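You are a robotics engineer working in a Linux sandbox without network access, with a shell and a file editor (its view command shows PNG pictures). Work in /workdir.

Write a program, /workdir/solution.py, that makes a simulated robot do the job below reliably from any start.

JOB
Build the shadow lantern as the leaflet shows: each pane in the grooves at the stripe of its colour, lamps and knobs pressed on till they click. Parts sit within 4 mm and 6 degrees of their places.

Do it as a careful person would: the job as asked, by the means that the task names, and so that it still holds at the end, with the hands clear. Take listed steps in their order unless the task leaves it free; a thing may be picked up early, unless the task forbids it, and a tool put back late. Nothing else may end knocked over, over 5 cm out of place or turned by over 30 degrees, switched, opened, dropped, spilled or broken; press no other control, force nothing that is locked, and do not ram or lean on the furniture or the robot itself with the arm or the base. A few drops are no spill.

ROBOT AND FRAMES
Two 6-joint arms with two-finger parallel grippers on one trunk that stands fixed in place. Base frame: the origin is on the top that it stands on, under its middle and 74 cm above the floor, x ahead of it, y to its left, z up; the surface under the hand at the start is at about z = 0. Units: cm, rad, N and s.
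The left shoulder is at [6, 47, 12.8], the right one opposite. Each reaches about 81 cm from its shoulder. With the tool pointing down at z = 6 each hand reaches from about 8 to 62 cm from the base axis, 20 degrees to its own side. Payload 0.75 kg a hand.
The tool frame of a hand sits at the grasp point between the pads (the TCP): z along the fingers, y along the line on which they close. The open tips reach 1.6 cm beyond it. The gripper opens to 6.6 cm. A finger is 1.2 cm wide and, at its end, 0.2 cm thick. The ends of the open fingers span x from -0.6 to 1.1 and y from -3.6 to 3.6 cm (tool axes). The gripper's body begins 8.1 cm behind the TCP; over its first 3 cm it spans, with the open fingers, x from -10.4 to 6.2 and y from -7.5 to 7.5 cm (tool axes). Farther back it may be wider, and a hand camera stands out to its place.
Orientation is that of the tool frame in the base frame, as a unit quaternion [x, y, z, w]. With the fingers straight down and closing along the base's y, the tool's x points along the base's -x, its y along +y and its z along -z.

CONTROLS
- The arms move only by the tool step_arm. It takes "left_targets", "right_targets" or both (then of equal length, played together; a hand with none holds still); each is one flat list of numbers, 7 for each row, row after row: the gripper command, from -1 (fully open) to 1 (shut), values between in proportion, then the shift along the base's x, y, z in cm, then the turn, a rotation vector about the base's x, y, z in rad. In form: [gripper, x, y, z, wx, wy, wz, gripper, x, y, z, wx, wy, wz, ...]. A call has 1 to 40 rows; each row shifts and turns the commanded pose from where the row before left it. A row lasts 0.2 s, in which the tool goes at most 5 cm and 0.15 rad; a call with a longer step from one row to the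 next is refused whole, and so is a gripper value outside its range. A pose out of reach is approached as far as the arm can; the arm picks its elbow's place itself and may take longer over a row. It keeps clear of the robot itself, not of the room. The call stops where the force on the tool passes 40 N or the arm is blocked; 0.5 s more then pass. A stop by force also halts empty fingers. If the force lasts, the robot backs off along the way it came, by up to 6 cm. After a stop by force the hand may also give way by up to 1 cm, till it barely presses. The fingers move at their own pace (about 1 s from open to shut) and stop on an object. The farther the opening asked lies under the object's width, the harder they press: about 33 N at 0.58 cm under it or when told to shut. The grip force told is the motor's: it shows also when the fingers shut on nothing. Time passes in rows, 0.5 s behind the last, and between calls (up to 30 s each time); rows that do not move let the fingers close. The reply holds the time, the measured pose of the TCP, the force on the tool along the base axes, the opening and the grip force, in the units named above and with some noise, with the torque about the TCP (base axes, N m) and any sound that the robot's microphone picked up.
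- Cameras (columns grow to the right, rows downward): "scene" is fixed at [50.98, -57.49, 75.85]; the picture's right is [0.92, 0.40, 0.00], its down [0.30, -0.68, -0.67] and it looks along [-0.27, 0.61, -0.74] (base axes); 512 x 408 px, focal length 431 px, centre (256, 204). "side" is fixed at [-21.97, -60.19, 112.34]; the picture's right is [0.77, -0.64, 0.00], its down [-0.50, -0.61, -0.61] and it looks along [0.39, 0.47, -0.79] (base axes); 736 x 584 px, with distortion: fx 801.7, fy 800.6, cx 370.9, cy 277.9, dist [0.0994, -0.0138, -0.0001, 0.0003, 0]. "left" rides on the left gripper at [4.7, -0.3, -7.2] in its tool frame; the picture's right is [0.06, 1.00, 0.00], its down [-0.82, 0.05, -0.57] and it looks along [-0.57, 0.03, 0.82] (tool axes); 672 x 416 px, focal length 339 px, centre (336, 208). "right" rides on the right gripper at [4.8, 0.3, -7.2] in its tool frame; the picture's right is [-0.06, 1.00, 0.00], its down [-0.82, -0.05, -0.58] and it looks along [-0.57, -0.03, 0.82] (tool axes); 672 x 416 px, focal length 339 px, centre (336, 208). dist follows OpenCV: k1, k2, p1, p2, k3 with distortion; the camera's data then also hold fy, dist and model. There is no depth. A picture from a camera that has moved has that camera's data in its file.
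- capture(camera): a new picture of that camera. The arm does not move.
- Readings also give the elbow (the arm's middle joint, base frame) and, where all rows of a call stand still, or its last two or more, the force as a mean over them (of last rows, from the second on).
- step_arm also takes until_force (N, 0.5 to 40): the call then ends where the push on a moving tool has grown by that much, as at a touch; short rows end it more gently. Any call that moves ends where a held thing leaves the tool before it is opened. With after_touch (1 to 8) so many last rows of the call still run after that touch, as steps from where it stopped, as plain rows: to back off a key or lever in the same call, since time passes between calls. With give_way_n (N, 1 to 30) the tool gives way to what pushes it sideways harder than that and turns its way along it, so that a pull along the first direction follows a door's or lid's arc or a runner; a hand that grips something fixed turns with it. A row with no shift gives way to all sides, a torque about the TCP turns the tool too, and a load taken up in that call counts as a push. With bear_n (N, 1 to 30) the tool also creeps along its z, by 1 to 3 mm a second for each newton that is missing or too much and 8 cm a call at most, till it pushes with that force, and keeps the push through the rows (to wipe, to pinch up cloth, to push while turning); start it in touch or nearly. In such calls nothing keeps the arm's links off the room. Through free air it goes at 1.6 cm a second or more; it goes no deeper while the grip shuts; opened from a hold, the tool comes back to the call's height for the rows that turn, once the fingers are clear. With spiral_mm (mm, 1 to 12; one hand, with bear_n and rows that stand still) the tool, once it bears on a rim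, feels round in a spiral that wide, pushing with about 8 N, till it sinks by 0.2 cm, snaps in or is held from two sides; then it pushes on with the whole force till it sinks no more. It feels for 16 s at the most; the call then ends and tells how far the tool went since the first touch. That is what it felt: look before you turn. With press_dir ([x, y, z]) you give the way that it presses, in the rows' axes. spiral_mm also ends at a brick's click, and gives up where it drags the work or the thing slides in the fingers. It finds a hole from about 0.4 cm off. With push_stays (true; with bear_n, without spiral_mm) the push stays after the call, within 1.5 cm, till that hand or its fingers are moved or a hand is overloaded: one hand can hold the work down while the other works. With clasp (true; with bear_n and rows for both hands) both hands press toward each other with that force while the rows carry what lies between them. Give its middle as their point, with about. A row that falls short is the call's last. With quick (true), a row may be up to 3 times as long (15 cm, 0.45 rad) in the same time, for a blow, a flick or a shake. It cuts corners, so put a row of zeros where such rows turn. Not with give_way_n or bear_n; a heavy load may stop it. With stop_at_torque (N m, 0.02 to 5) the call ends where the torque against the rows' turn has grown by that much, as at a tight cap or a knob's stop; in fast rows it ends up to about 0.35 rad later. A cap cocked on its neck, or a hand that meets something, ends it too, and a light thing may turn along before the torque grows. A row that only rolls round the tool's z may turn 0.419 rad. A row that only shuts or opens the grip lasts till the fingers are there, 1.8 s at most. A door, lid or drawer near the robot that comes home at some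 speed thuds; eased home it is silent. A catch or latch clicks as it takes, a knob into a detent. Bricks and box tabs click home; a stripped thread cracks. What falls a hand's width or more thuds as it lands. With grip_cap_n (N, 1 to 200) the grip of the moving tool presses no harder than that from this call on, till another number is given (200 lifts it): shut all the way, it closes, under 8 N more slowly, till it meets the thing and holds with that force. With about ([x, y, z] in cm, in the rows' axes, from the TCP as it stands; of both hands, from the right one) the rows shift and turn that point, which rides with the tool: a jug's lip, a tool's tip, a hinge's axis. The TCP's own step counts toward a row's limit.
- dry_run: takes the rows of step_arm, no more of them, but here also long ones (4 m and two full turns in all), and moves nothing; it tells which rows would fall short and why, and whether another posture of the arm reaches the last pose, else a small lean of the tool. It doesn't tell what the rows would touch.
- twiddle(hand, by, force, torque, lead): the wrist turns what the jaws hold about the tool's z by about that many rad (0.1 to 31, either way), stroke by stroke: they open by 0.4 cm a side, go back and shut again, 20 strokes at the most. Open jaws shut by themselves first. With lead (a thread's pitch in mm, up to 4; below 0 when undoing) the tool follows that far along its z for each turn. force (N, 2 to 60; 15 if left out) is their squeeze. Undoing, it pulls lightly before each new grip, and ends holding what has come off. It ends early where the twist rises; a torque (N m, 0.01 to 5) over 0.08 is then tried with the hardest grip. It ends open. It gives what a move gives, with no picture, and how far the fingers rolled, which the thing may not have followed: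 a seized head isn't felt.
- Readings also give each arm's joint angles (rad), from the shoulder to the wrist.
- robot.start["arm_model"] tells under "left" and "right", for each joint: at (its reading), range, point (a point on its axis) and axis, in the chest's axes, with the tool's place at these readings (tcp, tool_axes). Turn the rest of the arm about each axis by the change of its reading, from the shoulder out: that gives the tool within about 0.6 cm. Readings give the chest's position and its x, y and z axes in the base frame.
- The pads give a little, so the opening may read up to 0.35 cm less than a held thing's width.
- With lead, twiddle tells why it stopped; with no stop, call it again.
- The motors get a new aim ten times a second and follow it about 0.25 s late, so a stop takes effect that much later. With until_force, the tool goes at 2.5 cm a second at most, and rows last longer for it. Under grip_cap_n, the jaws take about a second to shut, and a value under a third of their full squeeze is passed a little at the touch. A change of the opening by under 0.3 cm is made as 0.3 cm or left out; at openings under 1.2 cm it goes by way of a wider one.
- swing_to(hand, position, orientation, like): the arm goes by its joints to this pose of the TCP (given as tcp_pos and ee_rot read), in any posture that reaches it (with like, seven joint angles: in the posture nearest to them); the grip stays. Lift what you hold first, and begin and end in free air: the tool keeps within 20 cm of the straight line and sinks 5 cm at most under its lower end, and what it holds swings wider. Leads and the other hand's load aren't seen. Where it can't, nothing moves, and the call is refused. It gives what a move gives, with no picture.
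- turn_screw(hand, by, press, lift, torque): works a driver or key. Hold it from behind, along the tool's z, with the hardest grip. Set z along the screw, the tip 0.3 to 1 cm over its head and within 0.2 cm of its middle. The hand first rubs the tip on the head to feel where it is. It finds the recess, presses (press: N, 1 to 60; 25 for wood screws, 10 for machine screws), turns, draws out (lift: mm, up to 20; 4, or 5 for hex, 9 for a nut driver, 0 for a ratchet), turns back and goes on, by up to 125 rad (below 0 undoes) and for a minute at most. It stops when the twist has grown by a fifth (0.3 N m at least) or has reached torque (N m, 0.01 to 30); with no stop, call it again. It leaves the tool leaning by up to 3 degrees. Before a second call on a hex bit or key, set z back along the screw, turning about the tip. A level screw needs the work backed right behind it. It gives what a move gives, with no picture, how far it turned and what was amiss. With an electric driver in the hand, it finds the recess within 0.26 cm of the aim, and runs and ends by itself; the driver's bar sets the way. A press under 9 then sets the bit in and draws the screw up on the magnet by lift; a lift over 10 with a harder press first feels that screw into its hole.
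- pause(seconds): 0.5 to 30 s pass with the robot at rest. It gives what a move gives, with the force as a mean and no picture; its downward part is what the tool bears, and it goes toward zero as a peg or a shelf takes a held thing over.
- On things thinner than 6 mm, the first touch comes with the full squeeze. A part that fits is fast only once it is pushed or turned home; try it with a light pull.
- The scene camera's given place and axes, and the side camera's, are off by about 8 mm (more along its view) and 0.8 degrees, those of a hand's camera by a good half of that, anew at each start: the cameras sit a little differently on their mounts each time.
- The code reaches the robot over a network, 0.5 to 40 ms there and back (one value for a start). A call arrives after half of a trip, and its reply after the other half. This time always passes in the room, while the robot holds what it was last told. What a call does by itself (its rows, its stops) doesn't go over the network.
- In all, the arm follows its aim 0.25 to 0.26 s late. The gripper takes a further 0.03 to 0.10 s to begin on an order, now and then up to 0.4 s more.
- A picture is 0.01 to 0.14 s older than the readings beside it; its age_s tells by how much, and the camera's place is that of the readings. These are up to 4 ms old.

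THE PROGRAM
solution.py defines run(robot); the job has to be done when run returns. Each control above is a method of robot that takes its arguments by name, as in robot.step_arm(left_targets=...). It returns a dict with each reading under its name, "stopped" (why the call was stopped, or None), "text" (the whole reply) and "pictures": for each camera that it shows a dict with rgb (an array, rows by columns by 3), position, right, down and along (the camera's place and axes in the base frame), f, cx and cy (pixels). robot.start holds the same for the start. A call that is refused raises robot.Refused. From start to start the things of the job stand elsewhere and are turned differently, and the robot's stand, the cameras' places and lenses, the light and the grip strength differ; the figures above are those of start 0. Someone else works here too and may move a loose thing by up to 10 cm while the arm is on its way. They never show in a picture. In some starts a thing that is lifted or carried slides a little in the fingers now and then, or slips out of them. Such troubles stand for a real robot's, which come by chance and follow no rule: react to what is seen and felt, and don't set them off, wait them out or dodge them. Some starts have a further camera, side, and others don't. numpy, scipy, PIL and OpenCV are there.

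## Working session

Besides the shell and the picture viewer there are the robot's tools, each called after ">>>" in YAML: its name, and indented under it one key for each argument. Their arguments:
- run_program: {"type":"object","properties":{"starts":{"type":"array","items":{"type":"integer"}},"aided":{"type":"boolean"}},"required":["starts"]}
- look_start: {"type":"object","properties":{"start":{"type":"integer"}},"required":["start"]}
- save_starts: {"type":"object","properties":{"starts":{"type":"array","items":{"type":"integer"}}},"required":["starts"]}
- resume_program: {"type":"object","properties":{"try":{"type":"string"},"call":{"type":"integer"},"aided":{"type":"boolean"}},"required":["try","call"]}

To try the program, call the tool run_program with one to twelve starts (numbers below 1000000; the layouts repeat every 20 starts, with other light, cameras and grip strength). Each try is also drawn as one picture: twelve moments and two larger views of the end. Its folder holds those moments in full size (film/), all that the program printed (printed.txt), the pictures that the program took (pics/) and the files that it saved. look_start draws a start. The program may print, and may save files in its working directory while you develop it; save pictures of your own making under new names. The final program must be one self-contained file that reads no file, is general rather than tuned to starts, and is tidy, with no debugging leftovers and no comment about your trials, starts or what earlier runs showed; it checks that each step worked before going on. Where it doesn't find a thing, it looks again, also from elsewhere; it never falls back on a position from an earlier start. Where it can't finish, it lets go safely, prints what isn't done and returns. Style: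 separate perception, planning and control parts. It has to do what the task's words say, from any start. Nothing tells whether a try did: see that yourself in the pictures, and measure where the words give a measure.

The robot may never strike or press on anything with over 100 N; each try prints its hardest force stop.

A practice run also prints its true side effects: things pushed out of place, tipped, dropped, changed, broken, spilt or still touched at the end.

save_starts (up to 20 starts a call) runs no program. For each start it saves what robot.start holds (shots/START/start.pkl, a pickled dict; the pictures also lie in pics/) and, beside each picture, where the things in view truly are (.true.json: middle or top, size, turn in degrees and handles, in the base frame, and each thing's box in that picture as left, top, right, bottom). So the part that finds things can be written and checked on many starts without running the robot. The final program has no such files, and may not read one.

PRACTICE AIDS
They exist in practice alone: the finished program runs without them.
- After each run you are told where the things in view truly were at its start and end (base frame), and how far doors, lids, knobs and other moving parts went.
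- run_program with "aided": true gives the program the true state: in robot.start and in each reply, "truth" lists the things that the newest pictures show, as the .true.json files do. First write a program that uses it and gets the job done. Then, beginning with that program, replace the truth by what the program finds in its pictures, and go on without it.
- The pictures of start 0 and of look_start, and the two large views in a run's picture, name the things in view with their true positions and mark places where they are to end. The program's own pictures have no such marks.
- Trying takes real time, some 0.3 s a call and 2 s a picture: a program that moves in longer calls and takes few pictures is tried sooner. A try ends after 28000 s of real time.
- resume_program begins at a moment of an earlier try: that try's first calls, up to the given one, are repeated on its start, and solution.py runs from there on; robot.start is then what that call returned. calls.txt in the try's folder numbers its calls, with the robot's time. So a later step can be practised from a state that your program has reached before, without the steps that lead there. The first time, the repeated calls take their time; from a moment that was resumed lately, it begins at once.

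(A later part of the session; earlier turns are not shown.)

>>> run_program:
  starts: [1020,1021,1022,1023,1024,1025,1026,1027,1028,1029]
  aided: false

```text
start 1020: the program ran to its end; ended at 2085 s after 1021 calls; force stops 0; side effects: none; picture: runs/054_start1020/film.png
truly, at the start (base frame, cm): lantern base middle [31.1, -4.4, 1.9], turned 171.0 degrees; bamboo spindle middle [37.0, -34.5, 7.2], turned -90.0 degrees; picture drum middle [28.0, -34.5, 3.9], turned -90.0 degrees; vane wheel middle [19.0, -33.5, 1.7], turned -90.0 degrees; lantern post middle [39.5, 25.0, 8.2], turned -90.0 degrees; lantern post middle [39.5, 20.0, 8.2], turned -90.0 degrees; lantern post middle [39.5, 15.0, 8.2], turned -90.0 degrees; lantern post middle [39.5, 10.0, 8.2], turned -90.0 degrees; red lantern pane middle [24.9, -23.0, 6.1], turned -90.0 degrees; yellow lantern pane middle [29.9, -23.0, 6.1], turned -90.0 degrees; red lantern pane middle [34.9, -23.0, 6.1], turned -90.0 degrees; yellow lantern pane middle [39.9, -23.0, 6.1], turned -90.0 degrees; lantern top frame middle [24.5, 12.8, 1.6], turned -90.0 degrees; little lamp middle [18.0, -19.0, 1.8], turned -90.0 degrees; little lamp middle [18.0, -23.5, 1.8], turned -90.0 degrees; gold knob middle [18.5, 26.0, 1.7], turned -90.0 degrees
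truly, at the end (base frame, cm): lantern base middle [31.1, -4.4, 1.9], turned 171.0 degrees; bamboo spindle middle [31.1, -4.4, 7.1], turned -36.0 degrees; picture drum middle [31.1, -4.4, 8.5], turned -59.0 degrees; vane wheel middle [31.1, -4.4, 12.5], turned 0.0 degrees; lantern post middle [27.1, 1.2, 8.1], turned 171.0 degrees; lantern post middle [36.8, -0.4, 8.1], turned -99.0 degrees; lantern post middle [25.5, -8.5, 8.1], turned -99.0 degrees; lantern post middle [35.2, -10.0, 8.1], turned 171.0 degrees; red lantern pane middle [31.9, 0.4, 7.8], turned 171.0 degrees; yellow lantern pane middle [36.0, -5.3, 7.8], turned -100.0 degrees; red lantern pane middle [30.4, -9.3, 7.8], turned 171.0 degrees; yellow lantern pane middle [26.3, -3.6, 7.8], turned -99.0 degrees; lantern top frame middle [31.2, -4.5, 13.8], turned -99.0 degrees; little lamp middle [32.9, -4.7, 4.2], turned -59.0 degrees; little lamp middle [29.4, -4.1, 4.2], turned -79.0 degrees; gold knob middle [25.5, -8.5, 15.5], turned -100.0 degrees
Setback: the knob is no longer seen in the fingers.
Setback: the knob does not click.
Setback: a straight move is beyond the left arm's reach.
Setback: a straight move is beyond the left arm's reach.
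Setback: the knob is not where it was.
Setback: the fingers missed the knob.
Setback: the fingers missed the knob.
Setback: the fingers missed the knob.
Setback: the fingers missed the knob.
Setback: the fingers missed the knob.
Not finished: the knob could not be seated. Still to be seated: knob.

start 1021: the program ran to its end; ended at 1322 s after 668 calls; force stops 0; side effects: none; picture: runs/054_start1021/film.png
truly, at the start (base frame, cm): lantern base middle [19.8, -4.7, 1.9], turned -4.0 degrees; bamboo spindle middle [37.0, -34.5, 7.2], turned -90.0 degrees; picture drum middle [28.0, -34.5, 3.9], turned -90.0 degrees; vane wheel middle [19.0, -33.5, 1.7], turned -90.0 degrees; lantern post middle [39.5, 25.0, 8.2], turned -90.0 degrees; lantern post middle [39.5, 20.0, 8.2], turned -90.0 degrees; lantern post middle [39.5, 15.0, 8.2], turned -90.0 degrees; lantern post middle [39.5, 10.0, 8.2], turned -90.0 degrees; red lantern pane middle [24.9, -23.0, 6.1], turned -90.0 degrees; yellow lantern pane middle [29.9, -23.0, 6.1], turned -90.0 degrees; red lantern pane middle [34.9, -23.0, 6.1], turned -90.0 degrees; yellow lantern pane middle [39.9, -23.0, 6.1], turned -90.0 degrees; lantern top frame middle [24.5, 12.8, 1.6], turned -90.0 degrees; little lamp middle [18.0, -19.0, 1.8], turned -90.0 degrees; little lamp middle [18.0, -23.5, 1.8], turned -90.0 degrees; gold knob middle [18.5, 26.0, 1.7], turned -90.0 degrees
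truly, at the end (base frame, cm): lantern base middle [19.8, -4.8, 1.9], turned -4.0 degrees; bamboo spindle middle [19.8, -4.7, 7.1], turned -31.0 degrees; picture drum middle [19.8, -4.8, 8.5], turned -33.0 degrees; vane wheel middle [19.8, -4.7, 12.5], turned -113.0 degrees; lantern post middle [24.4, -10.0, 8.1], turned 176.0 degrees; lantern post middle [15.2, 0.5, 8.1], turned 177.0 degrees; lantern post middle [25.0, -0.2, 8.1], turned -94.0 degrees; lantern post middle [14.6, -9.4, 8.1], turned -93.0 degrees; red lantern pane middle [20.1, 0.2, 7.8], turned 176.0 degrees; yellow lantern pane middle [24.7, -5.1, 7.8], turned -94.0 degrees; red lantern pane middle [19.5, -9.6, 7.8], turned 176.0 degrees; yellow lantern pane middle [14.9, -4.5, 7.8], turned -93.0 degrees; lantern top frame middle [19.8, -4.8, 13.8], turned -4.0 degrees; little lamp middle [21.6, -4.9, 4.2], turned -53.0 degrees; little lamp middle [18.1, -4.6, 4.2], turned -73.0 degrees; gold knob middle [14.6, -9.4, 15.5], turned -133.0 degrees
The lantern is built.

start 1022: the program ran to its end; ended at 1434 s after 743 calls; force stops 0; side effects: none; picture: runs/054_start1022/film.png
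truly, at the start (base frame, cm): lantern base middle [25.2, -3.9, 1.9], turned -95.0 degrees; bamboo spindle middle [37.0, -34.5, 7.2], turned -90.0 degrees; picture drum middle [28.0, -34.5, 3.9], turned -90.0 degrees; vane wheel middle [19.0, -33.5, 1.7], turned -90.0 degrees; lantern post middle [39.5, 25.0, 8.2], turned -90.0 degrees; lantern post middle [39.5, 20.0, 8.2], turned -90.0 degrees; lantern post middle [39.5, 15.0, 8.2], turned -90.0 degrees; lantern post middle [39.5, 10.0, 8.2], turned -90.0 degrees; red lantern pane middle [24.9, -23.0, 6.1], turned -90.0 degrees; yellow lantern pane middle [29.9, -23.0, 6.1], turned -90.0 degrees; red lantern pane middle [34.9, -23.0, 6.1], turned -90.0 degrees; yellow lantern pane middle [39.9, -23.0, 6.1], turned -90.0 degrees; lantern top frame middle [24.5, 12.8, 1.6], turned -90.0 degrees; little lamp middle [18.0, -19.0, 1.8], turned -90.0 degrees; little lamp middle [18.0, -23.5, 1.8], turned -90.0 degrees; gold knob middle [18.5, 26.0, 1.7], turned -90.0 degrees
truly, at the end (base frame, cm): lantern base middle [25.2, -3.9, 1.9], turned -95.0 degrees; bamboo spindle middle [25.2, -3.9, 7.1], turned -40.0 degrees; picture drum middle [25.2, -3.9, 8.5], turned -45.0 degrees; vane wheel middle [25.2, -3.8, 12.5], turned -105.0 degrees; lantern post middle [29.7, -9.2, 8.1], turned 175.0 degrees; lantern post middle [20.8, 1.4, 8.1], turned 175.0 degrees; lantern post middle [30.5, 0.6, 8.1], turned -95.0 degrees; lantern post middle [19.9, -8.4, 8.1], turned -95.0 degrees; red lantern pane middle [30.1, -4.3, 7.8], turned -95.0 degrees; yellow lantern pane middle [25.7, 1.0, 7.8], turned 175.0 degrees; red lantern pane middle [20.4, -3.5, 7.8], turned -95.0 degrees; yellow lantern pane middle [24.8, -8.8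, 7.8], turned 176.0 degrees; lantern top frame middle [25.2, -3.9, 13.8], turned -5.0 degrees; little lamp middle [25.4, -2.1, 4.2], turned -44.0 degrees; little lamp middle [25.1, -5.6, 4.2], turned -45.0 degrees; gold knob middle [20.8, 1.4, 15.5], turned -103.0 degrees
The lantern is built.

start 1023: the program ran to its end; ended at 1405 s after 713 calls; force stops 0; side effects: none; picture: runs/054_start1023/film.png
truly, at the start (base frame, cm): lantern base middle [36.1, -0.7, 1.9], turned 0.0 degrees; bamboo spindle middle [41.7, -31.2, 7.2], turned -91.0 degrees; picture drum middle [32.7, -31.1, 3.9], turned -91.0 degrees; lantern post middle [44.5, 30.0, 8.2], turned -90.0 degrees; lantern post middle [44.5, 25.0, 8.2], turned -90.0 degrees; lantern post middle [44.5, 20.0, 8.2], turned -90.0 degrees; lantern post middle [44.5, 15.0, 8.2], turned -90.0 degrees; red lantern pane middle [29.8, -19.6, 6.1], turned -91.0 degrees; yellow lantern pane middle [34.8, -19.6, 6.1], turned -91.0 degrees; red lantern pane middle [39.8, -19.7, 6.1], turned -91.0 degrees; yellow lantern pane middle [44.8, -19.7, 6.1], turned -91.0 degrees; lantern top frame middle [29.5, 17.8, 1.6], turned -90.0 degrees; little lamp middle [22.9, -15.5, 1.8], turned -91.0 degrees; little lamp middle [22.9, -20.0, 1.8], turned -91.0 degrees; gold knob middle [23.5, 31.0, 1.7], turned -90.0 degrees; gold knob middle [23.5, 26.5, 1.7], turned -90.0 degrees
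truly, at the end (base frame, cm): lantern base middle [36.1, -0.7, 1.9], turned 0.0 degrees; bamboo spindle middle [36.1, -0.8, 7.1], turned -47.0 degrees; picture drum middle [36.1, -0.8, 8.5], turned -71.0 degrees; vane wheel middle [36.1, -0.8, 12.5], turned -73.0 degrees; lantern post middle [41.0, -5.7, 8.1], turned 180.0 degrees; lantern post middle [31.2, -5.6, 8.1], turned 180.0 degrees; lantern post middle [31.2, 4.2, 8.1], turned 180.0 degrees; lantern post middle [41.0, 4.1, 8.1], turned -90.0 degrees; red lantern pane middle [36.2, 4.2, 7.8], turned 179.0 degrees; yellow lantern pane middle [31.2, -0.7, 7.8], turned -90.0 degrees; red lantern pane middle [36.1, -5.6, 7.8], turned 180.0 degrees; yellow lantern pane middle [41.0, -0.8, 7.8], turned -90.0 degrees; lantern top frame middle [36.1, -0.8, 13.8], turned 0.0 degrees; little lamp middle [34.3, -0.7, 4.2], turned -70.0 degrees; little lamp middle [37.8, -0.7, 4.2], turned -50.0 degrees; gold knob middle [31.2, -5.6, 15.5], turned -132.0 degrees
The lantern is built.

start 1024: the program ran to its end; ended at 1392 s after 698 calls; force stops 0; side effects: none; picture: runs/054_start1024/film.png
truly, at the start (base frame, cm): lantern base middle [19.1, -6.3, 1.9], turned -92.0 degrees; bamboo spindle middle [37.0, -34.5, 7.2], turned -90.0 degrees; picture drum middle [28.0, -34.5, 3.9], turned -90.0 degrees; vane wheel middle [19.0, -33.5, 1.7], turned -90.0 degrees; lantern post middle [39.5, 25.0, 8.2], turned -90.0 degrees; lantern post middle [39.5, 20.0, 8.2], turned -90.0 degrees; lantern post middle [39.5, 15.0, 8.2], turned -90.0 degrees; lantern post middle [39.5, 10.0, 8.2], turned -90.0 degrees; red lantern pane middle [24.9, -23.0, 6.1], turned -90.0 degrees; yellow lantern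 pane middle [29.9, -23.0, 6.1], turned -90.0 degrees; red lantern pane middle [34.9, -23.0, 6.1], turned -90.0 degrees; yellow lantern pane middle [39.9, -23.0, 6.1], turned -90.0 degrees; lantern top frame middle [24.5, 12.8, 1.6], turned -90.0 degrees; little lamp middle [18.0, -19.0, 1.8], turned -90.0 degrees; little lamp middle [18.0, -23.5, 1.8], turned -90.0 degrees; gold knob middle [18.5, 26.0, 1.7], turned -90.0 degrees
truly, at the end (base frame, cm): lantern base middle [19.1, -6.3, 1.9], turned -92.0 degrees; picture drum middle [19.2, -6.3, 8.5], turned -61.0 degrees; vane wheel middle [19.2, -6.3, 12.5], turned -102.0 degrees; lantern post middle [23.9, -11.5, 8.1], turned 178.0 degrees; lantern post middle [14.4, -1.3, 8.1], turned 178.0 degrees; lantern post middle [24.2, -1.6, 8.1], turned -92.0 degrees; lantern post middle [14.1, -11.1, 8.1], turned -92.0 degrees; red lantern pane middle [24.1, -6.6, 7.8], turned -92.0 degrees; yellow lantern pane middle [19.4, -1.4, 7.8], turned 178.0 degrees; red lantern pane middle [14.3, -6.2, 7.8], turned -92.0 degrees; yellow lantern pane middle [19.0, -11.2, 7.8], turned 178.0 degrees; lantern top frame middle [19.2, -6.3, 13.8], turned -2.0 degrees; little lamp middle [19.2, -4.6, 4.2], turned -41.0 degrees; little lamp middle [19.1, -8.1, 4.2], turned -42.0 degrees; gold knob middle [14.4, -1.2, 15.5], turned -119.0 degrees; gold knob middle [14.1, -11.1, 15.5], turned -102.0 degrees
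Setback: the left arm was stopped (stopped in row 5 (left hand): the held thing left the tool; the commanded pose is now the measured one).
The lantern is built.

start 1025: the program ran to its end; ended at 1414 s after 694 calls; force stops 0; side effects: none; picture: runs/054_start1025/film.png
truly, at the start (base frame, cm): lantern base middle [20.4, -4.9, 1.9], turned -89.0 degrees; bamboo spindle middle [37.1, -34.8, 7.2], turned -89.0 degrees; picture drum middle [28.1, -35.0, 3.9], turned -89.0 degrees; vane wheel middle [19.1, -34.1, 1.7], turned -89.0 degrees; lantern post middle [39.5, 25.0, 8.2], turned -90.0 degrees; lantern post middle [39.5, 20.0, 8.2], turned -90.0 degrees; lantern post middle [39.5, 15.0, 8.2], turned -90.0 degrees; lantern post middle [39.5, 10.0, 8.2], turned -90.0 degrees; red lantern pane middle [24.8, -23.5, 6.1], turned -89.0 degrees; yellow lantern pane middle [29.8, -23.4, 6.1], turned -89.0 degrees; red lantern pane middle [34.8, -23.3, 6.1], turned -89.0 degrees; yellow lantern pane middle [39.8, -23.2, 6.1], turned -89.0 degrees; lantern top frame middle [24.5, 12.8, 1.6], turned -90.0 degrees; little lamp middle [17.8, -19.7, 1.8], turned -89.0 degrees; little lamp middle [17.9, -24.2, 1.8], turned -89.0 degrees; gold knob middle [18.5, 26.0, 1.7], turned -90.0 degrees
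truly, at the end (base frame, cm): lantern base middle [20.4, -4.9, 1.9], turned -88.0 degrees; bamboo spindle middle [20.4, -4.9, 7.1], turned -37.0 degrees; picture drum middle [20.4, -4.9, 8.5], turned -57.0 degrees; vane wheel middle [20.4, -4.9, 12.5], turned 4.0 degrees; lantern post middle [25.4, -9.7, 8.1], turned -178.0 degrees; lantern post middle [15.4, -0.2, 8.1], turned -178.0 degrees; lantern post middle [25.1, 0.1, 8.1], turned -88.0 degrees; lantern post middle [15.6, -10.0, 8.1], turned -88.0 degrees; red lantern pane middle [25.3, -4.8, 7.8], turned -88.0 degrees; yellow lantern pane middle [20.3, 0.0, 7.8], turned -178.0 degrees; red lantern pane middle [15.5, -5.1, 7.8], turned -89.0 degrees; yellow lantern pane middle [20.6, -9.8, 7.8], turned -178.0 degrees; lantern top frame middle [20.4, -5.0, 13.8], turned -89.0 degrees; little lamp middle [20.4, -6.6, 4.2], turned -37.0 degrees; little lamp middle [20.3, -3.1, 4.2], turned -36.0 degrees; gold knob middle [15.3, -0.2, 15.5], turned -118.0 degrees
The lantern is built.

start 1026: the program ran to its end; ended at 1575 s after 852 calls; force stops 0; side effects: none; picture: runs/054_start1026/film.png
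truly, at the start (base frame, cm): lantern base middle [30.9, -5.6, 1.9], turned -178.0 degrees; bamboo spindle middle [42.0, -34.5, 7.2], turned -90.0 degrees; picture drum middle [33.0, -34.5, 3.9], turned -90.0 degrees; vane wheel middle [24.0, -33.5, 1.7], turned -90.0 degrees; lantern post middle [44.5, 25.0, 8.2], turned -90.0 degrees; lantern post middle [44.5, 20.0, 8.2], turned -90.0 degrees; lantern post middle [44.5, 15.0, 8.2], turned -90.0 degrees; lantern post middle [44.5, 10.0, 8.2], turned -90.0 degrees; red lantern pane middle [29.9, -23.0, 6.1], turned -90.0 degrees; yellow lantern pane middle [34.9, -23.0, 6.1], turned -90.0 degrees; red lantern pane middle [39.9, -23.0, 6.1], turned -90.0 degrees; yellow lantern pane middle [44.9, -23.0, 6.1], turned -90.0 degrees; lantern top frame middle [29.5, 12.8, 1.6], turned -90.0 degrees; little lamp middle [23.0, -19.0, 1.8], turned -90.0 degrees; little lamp middle [23.0, -23.5, 1.8], turned -90.0 degrees; gold knob middle [23.5, 26.0, 1.7], turned -90.0 degrees
truly, at the end (base frame, cm): lantern base middle [30.9, -5.6, 1.9], turned -178.0 degrees; bamboo spindle middle [30.9, -5.6, 7.1], turned -46.0 degrees; picture drum middle [30.9, -5.6, 8.5], turned -48.0 degrees; vane wheel middle [30.9, -5.6, 12.5], turned -88.0 degrees; lantern post middle [36.0, -10.4, 8.1], turned -178.0 degrees; lantern post middle [35.7, -0.6, 8.1], turned -178.0 degrees; lantern post middle [26.2, -10.7, 8.1], turned -88.0 degrees; lantern post middle [25.9, -0.9, 8.1], turned -178.0 degrees; red lantern pane middle [30.8, -0.7, 7.8], turned -178.0 degrees; yellow lantern pane middle [35.8, -5.5, 7.8], turned -88.0 degrees; red lantern pane middle [31.1, -10.5, 7.8], turned -179.0 degrees; yellow lantern pane middle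 [26.0, -5.8, 7.8], turned -88.0 degrees; lantern top frame middle [30.9, -5.7, 13.8], turned 2.0 degrees; little lamp middle [32.7, -5.6, 4.2], turned -48.0 degrees; little lamp middle [29.2, -5.7, 4.2], turned -68.0 degrees; gold knob middle [35.7, -0.6, 15.5], turned -88.0 degrees
The lantern is built.

start 1027: the program ran to its end; ended at 1376 s after 687 calls; force stops 0; side effects: none; picture: runs/054_start1027/film.png
truly, at the start (base frame, cm): lantern base middle [25.9, -4.1, 1.9], turned -85.0 degrees; bamboo spindle middle [37.0, -34.5, 7.2], turned -90.0 degrees; picture drum middle [28.0, -34.5, 3.9], turned -90.0 degrees; vane wheel middle [19.0, -33.5, 1.7], turned -90.0 degrees; lantern post middle [39.5, 25.0, 8.2], turned -90.0 degrees; lantern post middle [39.5, 20.0, 8.2], turned -90.0 degrees; lantern post middle [39.5, 15.0, 8.2], turned -90.0 degrees; lantern post middle [39.5, 10.0, 8.2], turned -90.0 degrees; red lantern pane middle [24.9, -23.0, 6.1], turned -90.0 degrees; yellow lantern pane middle [29.9, -23.0, 6.1], turned -90.0 degrees; red lantern pane middle [34.9, -23.0, 6.1], turned -90.0 degrees; yellow lantern pane middle [39.9, -23.0, 6.1], turned -90.0 degrees; lantern top frame middle [24.5, 12.8, 1.6], turned -90.0 degrees; little lamp middle [18.0, -19.0, 1.8], turned -90.0 degrees; little lamp middle [18.0, -23.5, 1.8], turned -90.0 degrees; gold knob middle [18.5, 26.0, 1.7], turned -90.0 degrees
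truly, at the end (base frame, cm): lantern base middle [25.9, -4.1, 1.9], turned -85.0 degrees; bamboo spindle middle [25.9, -4.1, 7.1], turned -54.0 degrees; picture drum middle [25.9, -4.2, 8.5], turned -55.0 degrees; vane wheel middle [26.0, -4.1, 12.5], turned 5.0 degrees; lantern post middle [31.2, -8.6, 8.1], turned -175.0 degrees; lantern post middle [20.6, 0.3, 8.1], turned -175.0 degrees; lantern post middle [30.4, 1.1, 8.1], turned -85.0 degrees; lantern post middle [21.4, -9.4, 8.1], turned -85.0 degrees; red lantern pane middle [30.8, -3.7, 7.8], turned -85.0 degrees; yellow lantern pane middle [25.5, 0.8, 7.8], turned -175.0 degrees; red lantern pane middle [21.1, -4.6, 7.8], turned -85.0 degrees; yellow lantern pane middle [26.3, -9.0, 7.8], turned -175.0 degrees; lantern top frame middle [25.9, -4.1, 13.8], turned -85.0 degrees; little lamp middle [25.8, -2.4, 4.2], turned -35.0 degrees; little lamp middle [26.0, -5.9, 4.2], turned -35.0 degrees; gold knob middle [20.7, 0.3, 15.5], turned -95.0 degrees
The lantern is built.

start 1028: the program ran to its end; ended at 1432 s after 716 calls; force stops 0; side effects: none; picture: runs/054_start1028/film.png
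truly, at the start (base frame, cm): lantern base middle [30.6, 0.2, 1.9], turned -8.0 degrees; bamboo spindle middle [42.0, -29.5, 7.2], turned -90.0 degrees; picture drum middle [33.0, -29.5, 3.9], turned -90.0 degrees; vane wheel middle [24.0, -28.5, 1.7], turned -90.0 degrees; lantern post middle [44.5, 30.0, 8.2], turned -90.0 degrees; lantern post middle [44.5, 25.0, 8.2], turned -90.0 degrees; lantern post middle [44.5, 20.0, 8.2], turned -90.0 degrees; lantern post middle [44.5, 15.0, 8.2], turned -90.0 degrees; red lantern pane middle [29.9, -18.0, 6.1], turned -90.0 degrees; yellow lantern pane middle [34.9, -18.0, 6.1], turned -90.0 degrees; red lantern pane middle [39.9, -18.0, 6.1], turned -90.0 degrees; yellow lantern pane middle [44.9, -18.0, 6.1], turned -90.0 degrees; lantern top frame middle [29.5, 17.8, 1.6], turned -90.0 degrees; little lamp middle [23.0, -14.0, 1.8], turned -90.0 degrees; little lamp middle [23.0, -18.5, 1.8], turned -90.0 degrees; gold knob middle [23.5, 31.0, 1.7], turned -90.0 degrees
truly, at the end (base frame, cm): lantern base middle [30.6, 0.1, 1.9], turned -8.0 degrees; bamboo spindle middle [30.6, 0.1, 7.1], turned -55.0 degrees; picture drum middle [30.6, 0.1, 8.5], turned -78.0 degrees; vane wheel middle [30.6, 0.1, 12.5], turned -98.0 degrees; lantern post middle [34.8, -5.4, 8.1], turned 172.0 degrees; lantern post middle [26.4, 5.7, 8.1], turned 172.0 degrees; lantern post middle [36.2, 4.2, 8.1], turned -98.0 degrees; lantern post middle [25.1, -4.0, 8.1], turned -98.0 degrees; red lantern pane middle [31.3, 5.0, 7.8], turned -8.0 degrees; yellow lantern pane middle [35.5, -0.6, 7.8], turned -98.0 degrees; red lantern pane middle [29.9, -4.7, 7.8], turned 172.0 degrees; yellow lantern pane middle [25.8, 0.8, 7.8],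 turned -98.0 degrees; lantern top frame middle [30.6, 0.1, 13.8], turned -8.0 degrees; little lamp middle [28.9, 0.4, 4.2], turned -77.0 degrees; little lamp middle [32.3, -0.1, 4.2], turned -57.0 degrees; gold knob middle [34.8, -5.4, 15.5], turned -78.0 degrees
The lantern is built.

start 1029: the program ran to its end; ended at 1451 s after 701 calls; force stops 0; side effects: none; picture: runs/054_start1029/film.png
truly, at the start (base frame, cm): lantern base middle [24.5, -5.0, 1.9], turned -8.0 degrees; bamboo spindle middle [42.0, -34.5, 7.2], turned -90.0 degrees; picture drum middle [33.0, -34.5, 3.9], turned -90.0 degrees; vane wheel middle [24.0, -33.5, 1.7], turned -90.0 degrees; lantern post middle [44.5, 25.0, 8.2], turned -90.0 degrees; lantern post middle [44.5, 20.0, 8.2], turned -90.0 degrees; lantern post middle [44.5, 15.0, 8.2], turned -90.0 degrees; lantern post middle [44.5, 10.0, 8.2], turned -90.0 degrees; red lantern pane middle [29.9, -23.0, 6.1], turned -90.0 degrees; yellow lantern pane middle [34.9, -23.0, 6.1], turned -90.0 degrees; red lantern pane middle [39.9, -23.0, 6.1], turned -90.0 degrees; yellow lantern pane middle [44.9, -23.0, 6.1], turned -90.0 degrees; lantern top frame middle [29.5, 12.8, 1.6], turned -90.0 degrees; little lamp middle [23.0, -19.0, 1.8], turned -90.0 degrees; little lamp middle [23.0, -23.5, 1.8], turned -90.0 degrees; gold knob middle [23.5, 26.0, 1.7], turned -90.0 degrees
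truly, at the end (base frame, cm): lantern base middle [24.5, -5.0, 1.9], turned -8.0 degrees; bamboo spindle middle [24.5, -5.0, 7.1], turned -36.0 degrees; picture drum middle [24.5, -4.9, 8.5], turned -37.0 degrees; vane wheel middle [24.5, -4.9, 12.5], turned 3.0 degrees; lantern post middle [28.7, -10.5, 8.1], turned 172.0 degrees; lantern post middle [19.0, -9.2, 8.1], turned 172.0 degrees; lantern post middle [30.1, -0.8, 8.1], turned -98.0 degrees; lantern post middle [20.4, 0.5, 8.1], turned 172.0 degrees; red lantern pane middle [25.2, -0.1, 7.8], turned 172.0 degrees; yellow lantern pane middle [29.4, -5.6, 7.8], turned -98.0 degrees; red lantern pane middle [23.9, -9.8, 7.8], turned 172.0 degrees; yellow lantern pane middle [19.7, -4.4, 7.8], turned -98.0 degrees; lantern top frame middle [24.5, -5.0, 13.8], turned -98.0 degrees; gold knob middle [30.1, -0.8, 15.5], turned -118.0 degrees; gold knob middle [28.7, -10.5, 15.5], turned -140.0 degrees; gold knob middle [20.4, 0.5, 15.5], turned -117.0 degrees
The lantern is built.
```

```bash
cd /workdir; ls runs/054_start1020 runs/054_start1020/film; ls runs/054_start1020/pics | wc -l; cat runs/054_start1020/printed.txt | tail -30; wc -l runs/054_start1020/calls.txt; cat dev/ends.py; cat dev/calls.py
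```

```text
runs/054_start1020:
calls.txt
film
film.png
pics
printed.txt
solution.py

runs/054_start1020/film:
00_0s.png
01_83s.png
02_125s.png
03_237s.png
04_329s.png
05_511s.png
06_704s.png
07_1016s.png
08_1193s.png
09_1471s.png
10_1723s.png
11_2085s.png
510
Setback: the knob is no longer seen in the fingers.
Setback: the knob does not click.
Setback: a straight move is beyond the left arm's reach.
Setback: a straight move is beyond the left arm's reach.
Setback: the knob is not where it was.
Setback: the fingers missed the knob.
Setback: the fingers missed the knob.
Setback: the fingers missed the knob.
Setback: the fingers missed the knob.
Setback: the fingers missed the knob.
Not finished: the knob could not be seated. Still to be seated: knob.
1021 runs/054_start1020/calls.txt
from util import *
ims=[]
for d in sorted(glob.glob(f'/workdir/runs/{sys.argv[1]}_*')):
    f=sorted(glob.glob(d+'/film/*.png'))[-1]; im=cv2.imread(f); h,w=im.shape[:2]
    im=cv2.resize(im[int(h*.14):int(h*.86),int(w*.2):int(w*.9)],(440,360),interpolation=cv2.INTER_CUBIC); cv2.putText(im,d[-3:],(5,20),0,.7,(255,255,255),2); ims.append(im)
mont(ims,'v/a.png',4)
from util import *; load_src(globals())
# calls.py RUN first last : readings call by call
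st,log=pickle.load(open(glob.glob(f'runs/{sys.argv[1]}')[0]+'/log.pkl','rb'))
for n,name,kw,rep in log[int(sys.argv[2])-1:int(sys.argv[3])]:
    if name=='capture': print(n,'capture',kw['camera']); continue
    h='left' if 'left_targets' in kw else 'right'; rows=np.reshape(kw.get(h+'_targets',[0]*7),(-1,7))
    ex=[l for l in rep['text'].split('\n') if not re.match(r'(left|right|clock|chest)',l)]
    print(n,h[0],len(rows),'d',rows[:,1:4].sum(0).round(2),'p',rep[h+'_tcp_pos'],'F',rep[h+'_ft_force'],'T',rep[h+'_ft_torque'],'gap',rep[h+'_finger_gap'],rep[h+'_finger_force'],rep['stopped'] or '',ex or '')
```

View /workdir/runs/054_start1020/film.png

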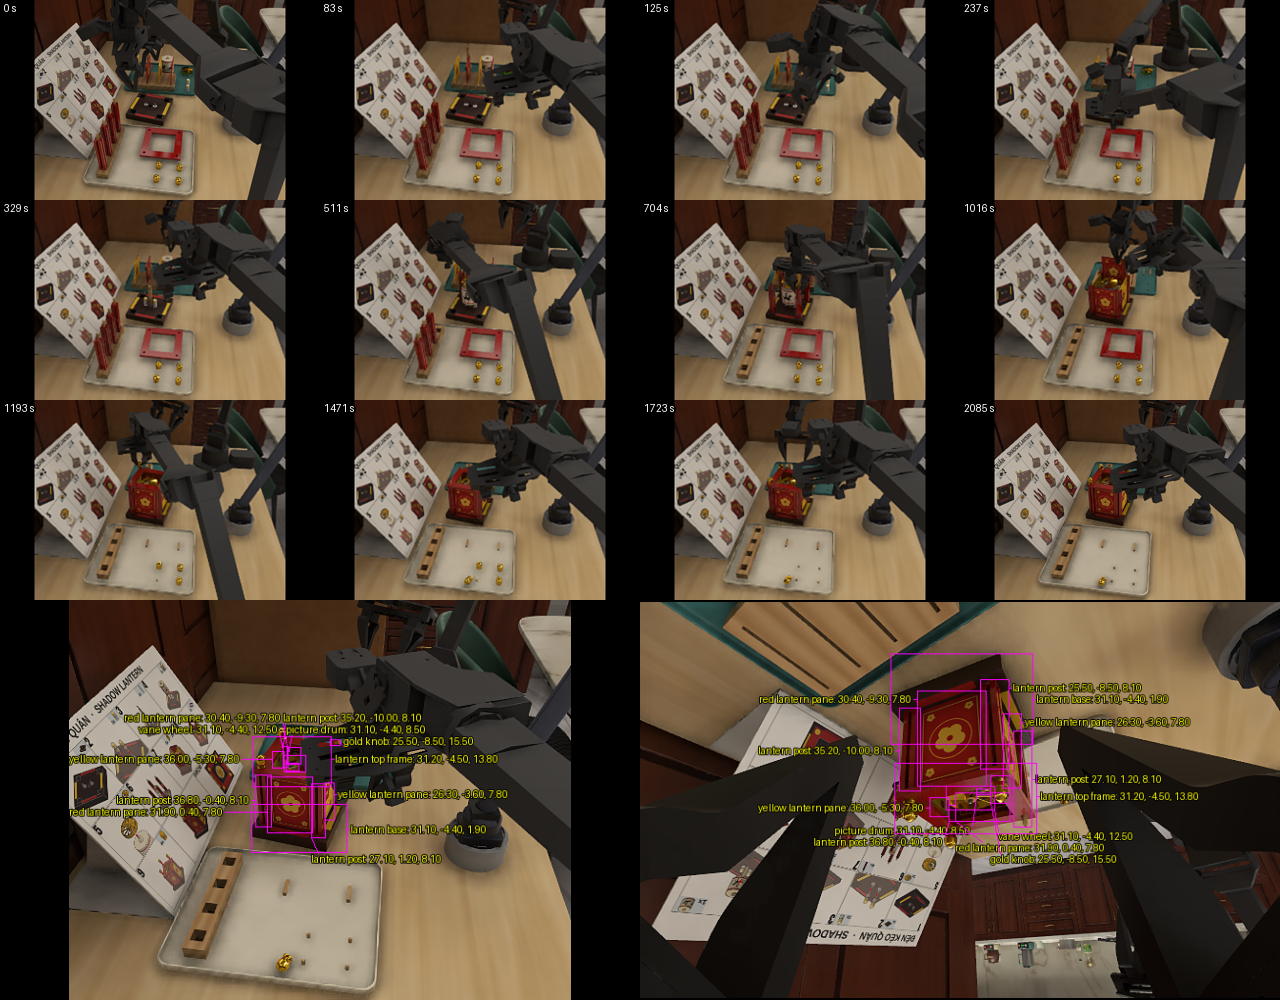

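```bash
cd /workdir; cat src/k_builder.py src/l_job.py
```

```text
# ======================================================================================
# Control 3: taking a part and seating it
# ======================================================================================

PECKS = (4, 6, 10)  # how often a part is lowered after each measurement from new sides


class Fitter(Surveyor):
    """Carries out a plan, step by step; a step that fails raises a Setback."""

    def reach(self, arm, *poses):
        """The posture for the first of these poses that is within reach."""
        postures = (arm.joints_for(T, leeway) for leeway in (0, LEEWAY) for T in poses)
        q = next((q for q in postures if q is not None), None)
        if q is None:
            raise Setback(f"a pose is beyond the {arm.hand} arm's reach")
        return q

    def make_room(self, plan):
        """Takes the idle arm out of the way; the working one goes first where it hems that one in."""
        idle = self.scene.other(plan.arm)
        withdraw = self.park if idle is self.nearer_first(plan.part)[0] else self.rest
        try:
            withdraw(idle)
        except Setback:
            self.rest(plan.arm)
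            withdraw(idle)
        if idle.gap < OPEN - 0.3:
            self.drives[idle].fingers(OPEN)

    def gripping(self, plan):
        kind = plan.part.kind
        return max(0.1, 0.6 * kind.width - 0.2) < plan.arm.gap < kind.width + 0.35

    def line_up(self, plan):
        """Brings the open hand before the part, anew if that turns out to stand elsewhere."""
        arm, part, seen = plan.arm, plan.part, False
        for _ in range(3):
            self.go(arm, self.reach(arm, backed(plan.grasp(), 6)))
            self.drives[arm].fingers(part.kind.opening)
            expected = inverse(arm.pose()) @ part.T
            if self.sight([arm], part)[0] < SEEN and not seen:
                if not self.inspect([arm], part):
                    break
            elif np.linalg.norm((arm.pose() @ expected - part.T)[:2, 3]) < 0.8:
                return
            else: print("  line up again", (arm.pose() @ expected - part.T)[:3, 3])  # DBG
            seen = True
        raise Setback(f"the {part.kind.name} is not where it was")

    def take(self, plan):
        arm, kind, drive = plan.arm, plan.part.kind, self.drives[plan.arm]
        self.line_up(plan)
        self.approach(arm, backed(plan.grasp(), 2.5))
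        for rise in (0, 0.25):
            drive.line(shifted(plan.grasp(), rise * UP), pace=0.8)
            print("  grasp error", twist_between(plan.grasp(), arm.pose()), end="")  # DBG
            drive.fingers(0, kind.squeeze)
            print("  gap", arm.gap, "error", twist_between(plan.grasp(), arm.pose()))  # DBG
            if self.gripping(plan):
                self.grasped(plan)
                return drive.line(shifted(arm.pose(), plan.lift * UP), free=False)
            if arm.gap < kind.width:
                break
            drive.fingers(kind.opening)
        raise Setback(f"the fingers missed the {kind.name}")

    def approach(self, arm, T):
        """Takes the tool straight to a pose, again till it comes to rest there."""
        for within in (0.25, 0.35, 0.5):
            self.drives[arm].line(T)
            if np.linalg.norm((arm.pose() - T)[:3, 3]) < within:
                return
        raise Setback(f"the {arm.hand} hand is held up on its way")

    def grasped(self, plan):
        """Enters the part as held: the pads centre it, and along them it stays as it was."""
        plan.origin = plan.part.T @ upright(yaw=plan.turn)
        slip = inverse(plan.arm.pose()) @ plan.grasp() @ rigid(None, PINCH)
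        slip = rigid(rot_y(rotvec(slip[:3, :3])[1]), slip[:3, 3] * (1, 0, 1))
        self.scene.put(plan.part, slip, plan.part.kind.grip_doubt, plan.arm, inverse(plan.pinch))

    def held_at(self, plan, rise):
        """The tool's pose with the part that far over the mouth of its seat."""
        return mouth(self.scene, plan, rise) @ inverse(plan.part.on_parent)

    def depth(self, plan):
        tip = plan.part.kind.tip * UP
        return (apply(mouth(self.scene, plan), tip) - apply(plan.part.T, tip))[2]

    def subjects(self, plan):
        return [plan.part, self.scene.base] + hosts_of(self.scene, plan.part.kind, plan.seat)

    def look(self, plan, arms, subjects=None):
        """Measures the held part, which may have slid, and what it goes onto; gives their sightings."""
        scene, part = self.scene, plan.part
        if not self.gripping(plan):
            raise Setback(f"the {part.kind.name} has left the fingers")
        shots, subjects = [scene.photograph(arm) for arm in arms], subjects or self.subjects(plan)
        found = scene.study(shots, subjects, partial(search_with_jumps, {part.pose: SLIDE, scene.base.pose: SHOVE}))
        if found[part][0] < SEEN and found[part][1] > 60 and scene.regain(part, shots):
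            found[part] = SEEN, found[part][1]
        print("  look", *[arm.hand for arm in arms], [np.round(v, 2).tolist() for v in found.values()], "doubt %.3f" % misgiving(scene, plan), "grip", twist_between(rigid(None, PINCH), part.pose.T), "off", self.off(plan))  # DBG
        surroundings = [sighting for subject, sighting in found.items() if subject is not part]
        if refuting(surroundings) and not convincing([self.sight(self.drives, scene.base)]):
            raise Setback("the base is not where it was")
        return found

    def bring(self, plan):
        scene, arm, kind = self.scene, plan.arm, plan.part.kind
        if refuting([self.sight([scene.other(arm)], scene.base)]):
            raise Setback("the base is not where it was")
        self.go(arm, self.reach(arm, *(self.held_at(plan, kind.clear - kind.entry + more) for more in (0.5, 0, -0.4))))
        scene.belief.loosen(plan.part.pose, 0.5 * kind.grip_doubt)
        scene.belief.loosen(scene.base.pose, spread(0.05, 0, 0, 0.3))
        self.look(plan, [arm])
        self.drives[arm].line(self.held_at(plan, kind.perch))

    def observe(self, plan):
        """Measures the held part against its seat with both hands' cameras, from as many sides as help."""
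        scene, observer, part = self.scene, self.scene.other(plan.arm), plan.part
        looks = [self.look(plan, [plan.arm])]
        for count in range(3):
            doubt = misgiving(scene, plan)
            if count and doubt < 0.03:
                break
            ranked = ranked_views(scene, plan, self.subjects(plan))
            views = [q for hope, q in ranked if hope < 0.85 * doubt or not count]
            views.sort(key=lambda q: any(np.abs(q - used).max() < 0.25 for used in plan.views))
            if not any(self.try_going(observer, q) for q in views[:6]):
                break
            plan.views.append(observer.q)
            looks.append(self.look(plan, [observer]))
        seen = {subject for found in looks for subject, (share, _) in found.items() if share >= SEEN}
        if part not in seen or len(seen) < 2 or refuting(found[part] for found in looks):
            raise Setback(f"the {part.kind.name} is not seen over its seat")

    def unsettle(self, plan, much=1.0):
        """Allows for touches, which may have shifted the held part, its hosts and the base."""
        belief = self.scene.belief
        belief.loosen(plan.part.pose, much * plan.part.kind.grip_doubt * (0.5, 0.2, 0.5, 0.4, 0.8, 0.4))
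        belief.loosen(self.scene.base.pose, much * spread(0.04, 0, 0, 0.25))
        for host in self.subjects(plan)[2:]:
            belief.loosen(host.pose, much * spread(0.015, 0, 0.2, 0.7))

    def keep_in_sight(self, plan, subjects=None):
        if self.look(plan, self.drives, subjects)[plan.part][0] < SEEN:
            raise Setback(f"the {plan.part.kind.name} is no longer seen in the fingers")

    def look_again(self, plan):
        self.unsettle(plan)
        self.keep_in_sight(plan)

    def hover(self, plan, offset, rise=0.35, within=0.1):
        """Brings the part down to a spot over the mouth of its seat, again till it comes to rest there."""
        high, low = (shifted(self.held_at(plan, rise + more), offset) for more in (0.55, 0))
        tip = apply(plan.part.on_parent, plan.part.kind.tip * UP)
        for count in range(5):
            self.drives[plan.arm].line(*[high] * int(-self.depth(plan) < rise + 0.35), low, pace=0.5, slack=False)
            miss = apply(plan.arm.pose(), tip) - apply(low, tip)
            print("    hover", (10 * miss).round(1), end="")  # DBG
            if np.linalg.norm(miss * (1, 1, 0.4)) < within + 0.02 * count:
                break
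        print()  # DBG

    def caught(self, plan):
        """Whether the held part has swung or slid, as a wide one does unfelt where it is held up."""
        kind, before = plan.part.kind, plan.part.pose.T
        self.keep_in_sight(plan, [plan.part])
        slip = np.abs(twist_between(before, plan.part.pose.T))
        return slip[4] > max(0.04, 0.3 / (kind.lever + kind.width / 2)) or slip[2] > 0.3

    def sink(self, plan, offset):
        """Lowers the part in short steps till something bears it; gives how far it then is over its seat."""
        arm, drive, entry, borne = plan.arm, self.drives[plan.arm], plan.part.kind.entry, False
        unladen, depth = arm.force[2], self.depth(plan)
        goal = depth
        while not borne and depth < entry:
            goal = max(0.22, goal + 0.15, min(depth + np.clip(0.6 * depth, 0.3, 1.0), entry + 0.25))
            drive.line(shifted(self.held_at(plan, -goal), offset), pace=0.5, free=False, slack=False)
            before, depth = depth, self.depth(plan)
            pressing = arm.force[2] > unladen + 3.5 and (depth < 0.2 or depth < before + 0.08)
            borne = goal - depth > (0.12 if pressing else 0.35 if depth < 0.2 else 0.62)
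            print("      sink %.2f" % goal, self.off(plan), "F %.1f" % (arm.force[2] - unladen))  # DBG
            if plan.part.kind.wide and before < 0.5 <= depth and self.caught(plan):
                return entry
            if 1 < depth < entry - 2.5 and goal - depth < 0.25:
                drive.learn()
        return entry - depth

    def peck(self, plan, pecks):
        """Lowers the part in a widening pattern, with a fresh look now and then; says whether it went home."""
        kind, drive, jammed = plan.part.kind, self.drives[plan.arm], False
        if kind.perch > 2:
            self.hover(plan, np.zeros(3), kind.perch - 0.4, 0.18)
        for count in range(pecks):
            if jammed or count and count % (2 if kind.lever > 3 else 3) == 0:
                drive.line(self.held_at(plan, 1.0), pace=0.5, free=not jammed)
                self.look_again(plan)
            offset = 0.06 * np.sqrt(max(0, count - 1)) * heading(2.4 * (count + pecks))
            print("   peck", count, (10 * offset[:2]).round(1), end="")  # DBG
            self.hover(plan, offset)
            left = self.sink(plan, offset)
            jammed = kind.home < left < kind.entry - 0.35
            if jammed:
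                drive.relax()
                self.look_again(plan)
                left = self.sink(plan, 0 * offset)
            if left < kind.home:
                return True
            if kind.steady and plan.askew:
                raise Setback(f"the {kind.name} has slid in the fingers")
        return False

    def insert(self, plan):
        """Measures and pecks in rounds till the part is down at its seat."""
        for pecks in PECKS:
            self.observe(plan)
            mark(self, plan, "over")  # DBG
            if self.peck(plan, pecks):
                return
            self.drives[plan.arm].line(self.held_at(plan, plan.part.kind.perch), pace=0.5, free=False)
            self.unsettle(plan, 2)
            plan.arm.wander(1)
        raise Setback(f"the {plan.part.kind.name} does not find its seat")

    def press(self, plan):
        """Pushes harder and harder till the part clicks."""
        arm, drive, posture = plan.arm, self.drives[plan.arm], plan.arm.q
        foot = (forward(arm.hand, posture) @ plan.part.on_parent)[:3, 3]
        for force in range(10, plan.part.kind.press + 1, 5):
            drive.push(posture, foot, force)
            print("    push", force, self.off(plan), "F", arm.force)  # DBG
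            if any(word in sound for sound in drive.sounds for word in ("snap", "click")):
                plan.clicked = True
                return
        raise Setback(f"the {plan.part.kind.name} does not click")

    def let_go(self, plan):
        """Opens wide: the hand may spring aside once it is free, and a finger that rubs would lift the part."""
        drive = self.drives[plan.arm]
        drive.relax()
        drive.fingers(widest_release(self.scene, plan))

    def back_off(self, arm):
        """Draws the open fingers off a part, and then as far back as the arm reaches."""
        near, *far = (backed(arm.pose(), way) for way in (2, 5, 4, 3))
        self.drives[arm].line(near, pace=0.6)
        self.drives[arm].line(next((T for T in far if arm.joints_for(T, LEEWAY) is not None), near))

    def seat(self, plan):
        """Brings the held part to its seat and leaves it there."""
        self.bring(plan)
        self.drives[plan.arm].sounds.clear()
        self.insert(plan)
        if plan.part.kind.press:
            self.press(plan)
        self.let_go(plan)
        self.presume_seated(plan)
        self.back_off(plan.arm)

    def presume_seated(self, plan):
        """Enters the part at its seat, for the cameras to bear out or to correct."""
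        self.scene.put(plan.part, plan.seat, spread(0.04, 0.15, 0.2, 2 * bool(plan.part.kind.period)), self.scene.base)

    def confirm(self, plan):
        """Checks with both cameras that the part sits where it should."""
        part = plan.part
        sighting = self.sight(self.drives, part)
        print("  confirm", np.round(sighting, 2), twist_between(plan.seat, part.on_parent))  # DBG
        if not self.inspect([plan.arm, self.scene.other(plan.arm)], part, sighting):
            raise Setback(f"the {part.kind.name} is not seen at its seat")
        if not part.sits_right:
            self.presume_seated(plan)  # so that the next look, from elsewhere, judges afresh
            raise Setback(f"the {part.kind.name} does not seem to sit right")
        mark(self, plan, "done")  # DBG

    def off(self, plan):  # DBG
        tip, M, T = plan.part.kind.tip * UP, mouth(self.scene, plan), plan.part.T  # DBG
        return np.r_[10 * (apply(T, tip) - apply(M, tip)), 1000 * rotvec(T[:3, :3] @ M[:3, :3].T)].round(1)  # DBG


# ======================================================================================
# The job: the leaflet's steps, and what to do after a setback
# ======================================================================================

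ATTEMPTS = 6


def persist(step, recover, failure):
    """Tries a step, and again after a recovery whenever there is a setback."""
    for attempt in range(ATTEMPTS):
        try:
            if attempt:
                recover()
            return step()
        except Setback as setback:
            print(f"Setback: {setback}.")
            print("!!", setback, "call", CALLS())  # DBG
    raise Setback(failure)


class Builder(Fitter):
    """Works through the leaflet."""

    def __init__(self, robot):
        super().__init__(robot)
        self.plan, self.seated, self.memory = None, [], None

    def agenda(self):
        """The seats in the leaflet's order; within a step, the far ones first."""
        base = self.scene.base.T
        return [task for step in LEAFLET for task in
                sorted(step, key=lambda task: -np.linalg.norm((base @ task[1])[:3, 3] - SHOULDERS[task[0].hand]))]

    def unseated(self, kind):
        return [thing for thing in self.scene.things if thing.kind is kind and thing not in self.seated]

    def fetch(self, kind, seat):
        """Takes up a part for a seat; one that sits amiss on the base goes before those in store."""
        self.plan, parts = None, self.unseated(kind)
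        if not parts:
            raise Setback(f"no {kind.name} has been found")
        self.plan = plan_move(self.scene, [part for part in parts if part.mounted] or parts, seat)
        print(kind.name, self.plan.arm.hand, "tilt %.0f cost %.1f" % (np.degrees(np.arccos(-self.plan.pinch[2, 2])), self.plan.cost), seat[:3, 3])  # DBG
        self.make_room(self.plan)
        self.take(self.plan)

    def install(self, kind, seat):
        self.memory = self.scene.belief.remember()
        if not (self.plan and (self.plan.part.held or self.plan.fulfilled)):
            self.fetch(kind, seat)
        if self.plan.part.held:
            self.seat(self.plan)
        self.confirm(self.plan)
        self.seated.append(self.plan.part)
        self.plan = None

    def note_fall(self, plan):
        """Enters a part that has left the fingers where it most likely came down."""
        scene, part = self.scene, plan.part
        place, doubt = part.middle * (1, 1, 0), 0.6 * part.unrest
        if np.linalg.norm((part.T - plan.origin)[:2, 3]) < 2:
            scene.put(part, plan.origin, doubt)
        elif np.linalg.norm((part.T - mouth(scene, plan))[:2, 3]) < 2:
            scene.put(part, plan.seat, doubt * (0.4, 0.4, 1.5, 0.5, 0.5, 1), scene.base)
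        else:
            scene.put(part, upright(*place[:2], TRAY / 2, yaw_of(part.T)), doubt)

    def rise(self, plan):
        """Draws the working hand out of whatever it is at, with the part if it still holds that."""
        scene, arm, part = self.scene, plan.arm, plan.part
        self.drives[arm].relax()
        if part.held and not self.gripping(plan):
            self.note_fall(plan)
        if part.held:
            rise = part.kind.clear - part.kind.entry + self.depth(plan) - 0.4
            near = np.linalg.norm((part.T - mouth(scene, plan))[:2, 3]) < 3
            rise = max(rise if near else plan.origin[2, 3] + plan.lift - part.T[2, 3], 0.5)
            inward = -heading(bearing(arm, part.middle))
            ways = (shifted(arm.pose(), rise * (UP + share * inward)) for share in (0, 0.3, 0.8))
            self.drives[arm].line(arm.pose(self.reach(arm, *ways)), pace=0.7, free=False)
        elif Space(scene, arm).clearance(arm.q) < ROOM:
            self.drives[arm].fingers(max(arm.gap, part.kind.release))
            self.back_off(arm)

    def put_back(self, plan):
        """Sets the held part down where it was taken."""
        arm, drive, part = plan.arm, self.drives[plan.arm], plan.part
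        places = [plan.origin @ inverse(grip) for grip in (part.on_parent, plan.grip)]
        tool = arm.pose(self.reach(arm, *places))
        self.go(arm, self.reach(arm, shifted(tool, (plan.lift + 1) * UP)))
        for rise in np.arange(plan.lift, -0.6, -0.3):
            drive.line(shifted(tool, rise * UP), pace=0.5, free=False, slack=False)
            if arm.pose()[2, 3] > tool[2, 3] + rise + 0.35:
                break
        self.let_go(plan)
        self.scene.put(part, plan.origin, spread(0.25, 0.1, 1, 3))
        self.back_off(arm)

    def track_down(self, thing, arms):
        """Makes sure where a thing is, at its known place or elsewhere; says whether it was found."""
        found = self.inspect(arms[:1], thing)
        if thing.mounted and not (found and thing.sits_right):
            views = (view for view in CLOSE_VIEWS if self.face(arms[0], thing.middle, [view]))
            shots = [self.scene.photograph(arms[0]) for _ in itertools.islice(views, 2)]
            found |= self.scene.regain(thing, shots)
        found = found or self.seek(thing, arms)
        self.rest(arms[0])
        return found

    def regroup(self, kind):
        """After a setback: draws the arms back and makes sure of the base and of the part."""
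        scene, plan = self.scene, self.plan
        if plan:
            self.rise(plan)
        free = [arm for arm in self.nearer_first(scene.base) if not scene.on(arm)]
        for arm in sorted(self.drives, key=lambda arm: plan is not None and arm is plan.arm):
            self.rest(arm)
        for arm in free:
            self.drives[arm].fingers(OPEN)
        scene.belief.recall(self.memory)
        for arm in self.drives:
            arm.wander(3)
        if not self.track_down(scene.base, free):
            raise Setback("the base is nowhere to be seen")
        if plan and plan.part.held:
            scene.belief.loosen(plan.part.pose, SLIDE)
            self.look(plan, [plan.arm], [plan.part])
            if not (kind in LOOSE and plan.askew):
                return
            self.put_back(plan)
        parts = [plan.part] if plan else self.unseated(kind)
        for thing in [part.parent for part in parts if part.parent and not part.mounted][:1] + parts:
            if not self.track_down(thing, self.nearer_first(thing)):
                if thing.kind not in LOOSE or thing.mounted:
                    raise Setback(f"the {thing.kind.name} is nowhere to be seen")
                scene.forget(thing)
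                self.plan = None
        for arm in filter(self.missing, self.drives):
            self.scan(arm)
            self.rest(arm)

    def release(self):
        if self.plan:
            self.rise(self.plan)
            if self.plan.part.held:
                self.put_back(self.plan)

    def stand_down(self):
        """Lets go of what is still held and takes the hands clear."""
        for step in [self.release, *(partial(self.rest, arm) for arm in self.drives)] * 2:
            try:
                step()
            except Setback as setback:
                print(f"Setback: {setback}.")

    def build(self):
        try:
            persist(self.survey, self.stand_down, "the kit could not be surveyed")
            for kind, seat in self.agenda():
                persist(partial(self.install, kind, seat), partial(self.regroup, kind),
                        f"the {kind.name} could not be seated")
        except Setback as setback:
            left = [kind.name for step in LEAFLET for kind, _ in step]
            for part in self.seated:
                left.remove(part.kind.name)
            print(f"Not finished: {setback}. Still to be seated: {', '.join(left)}.")
        else:
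            print("The lantern is built.")
        self.stand_down()


def run(robot):
    Builder(robot).build()
```

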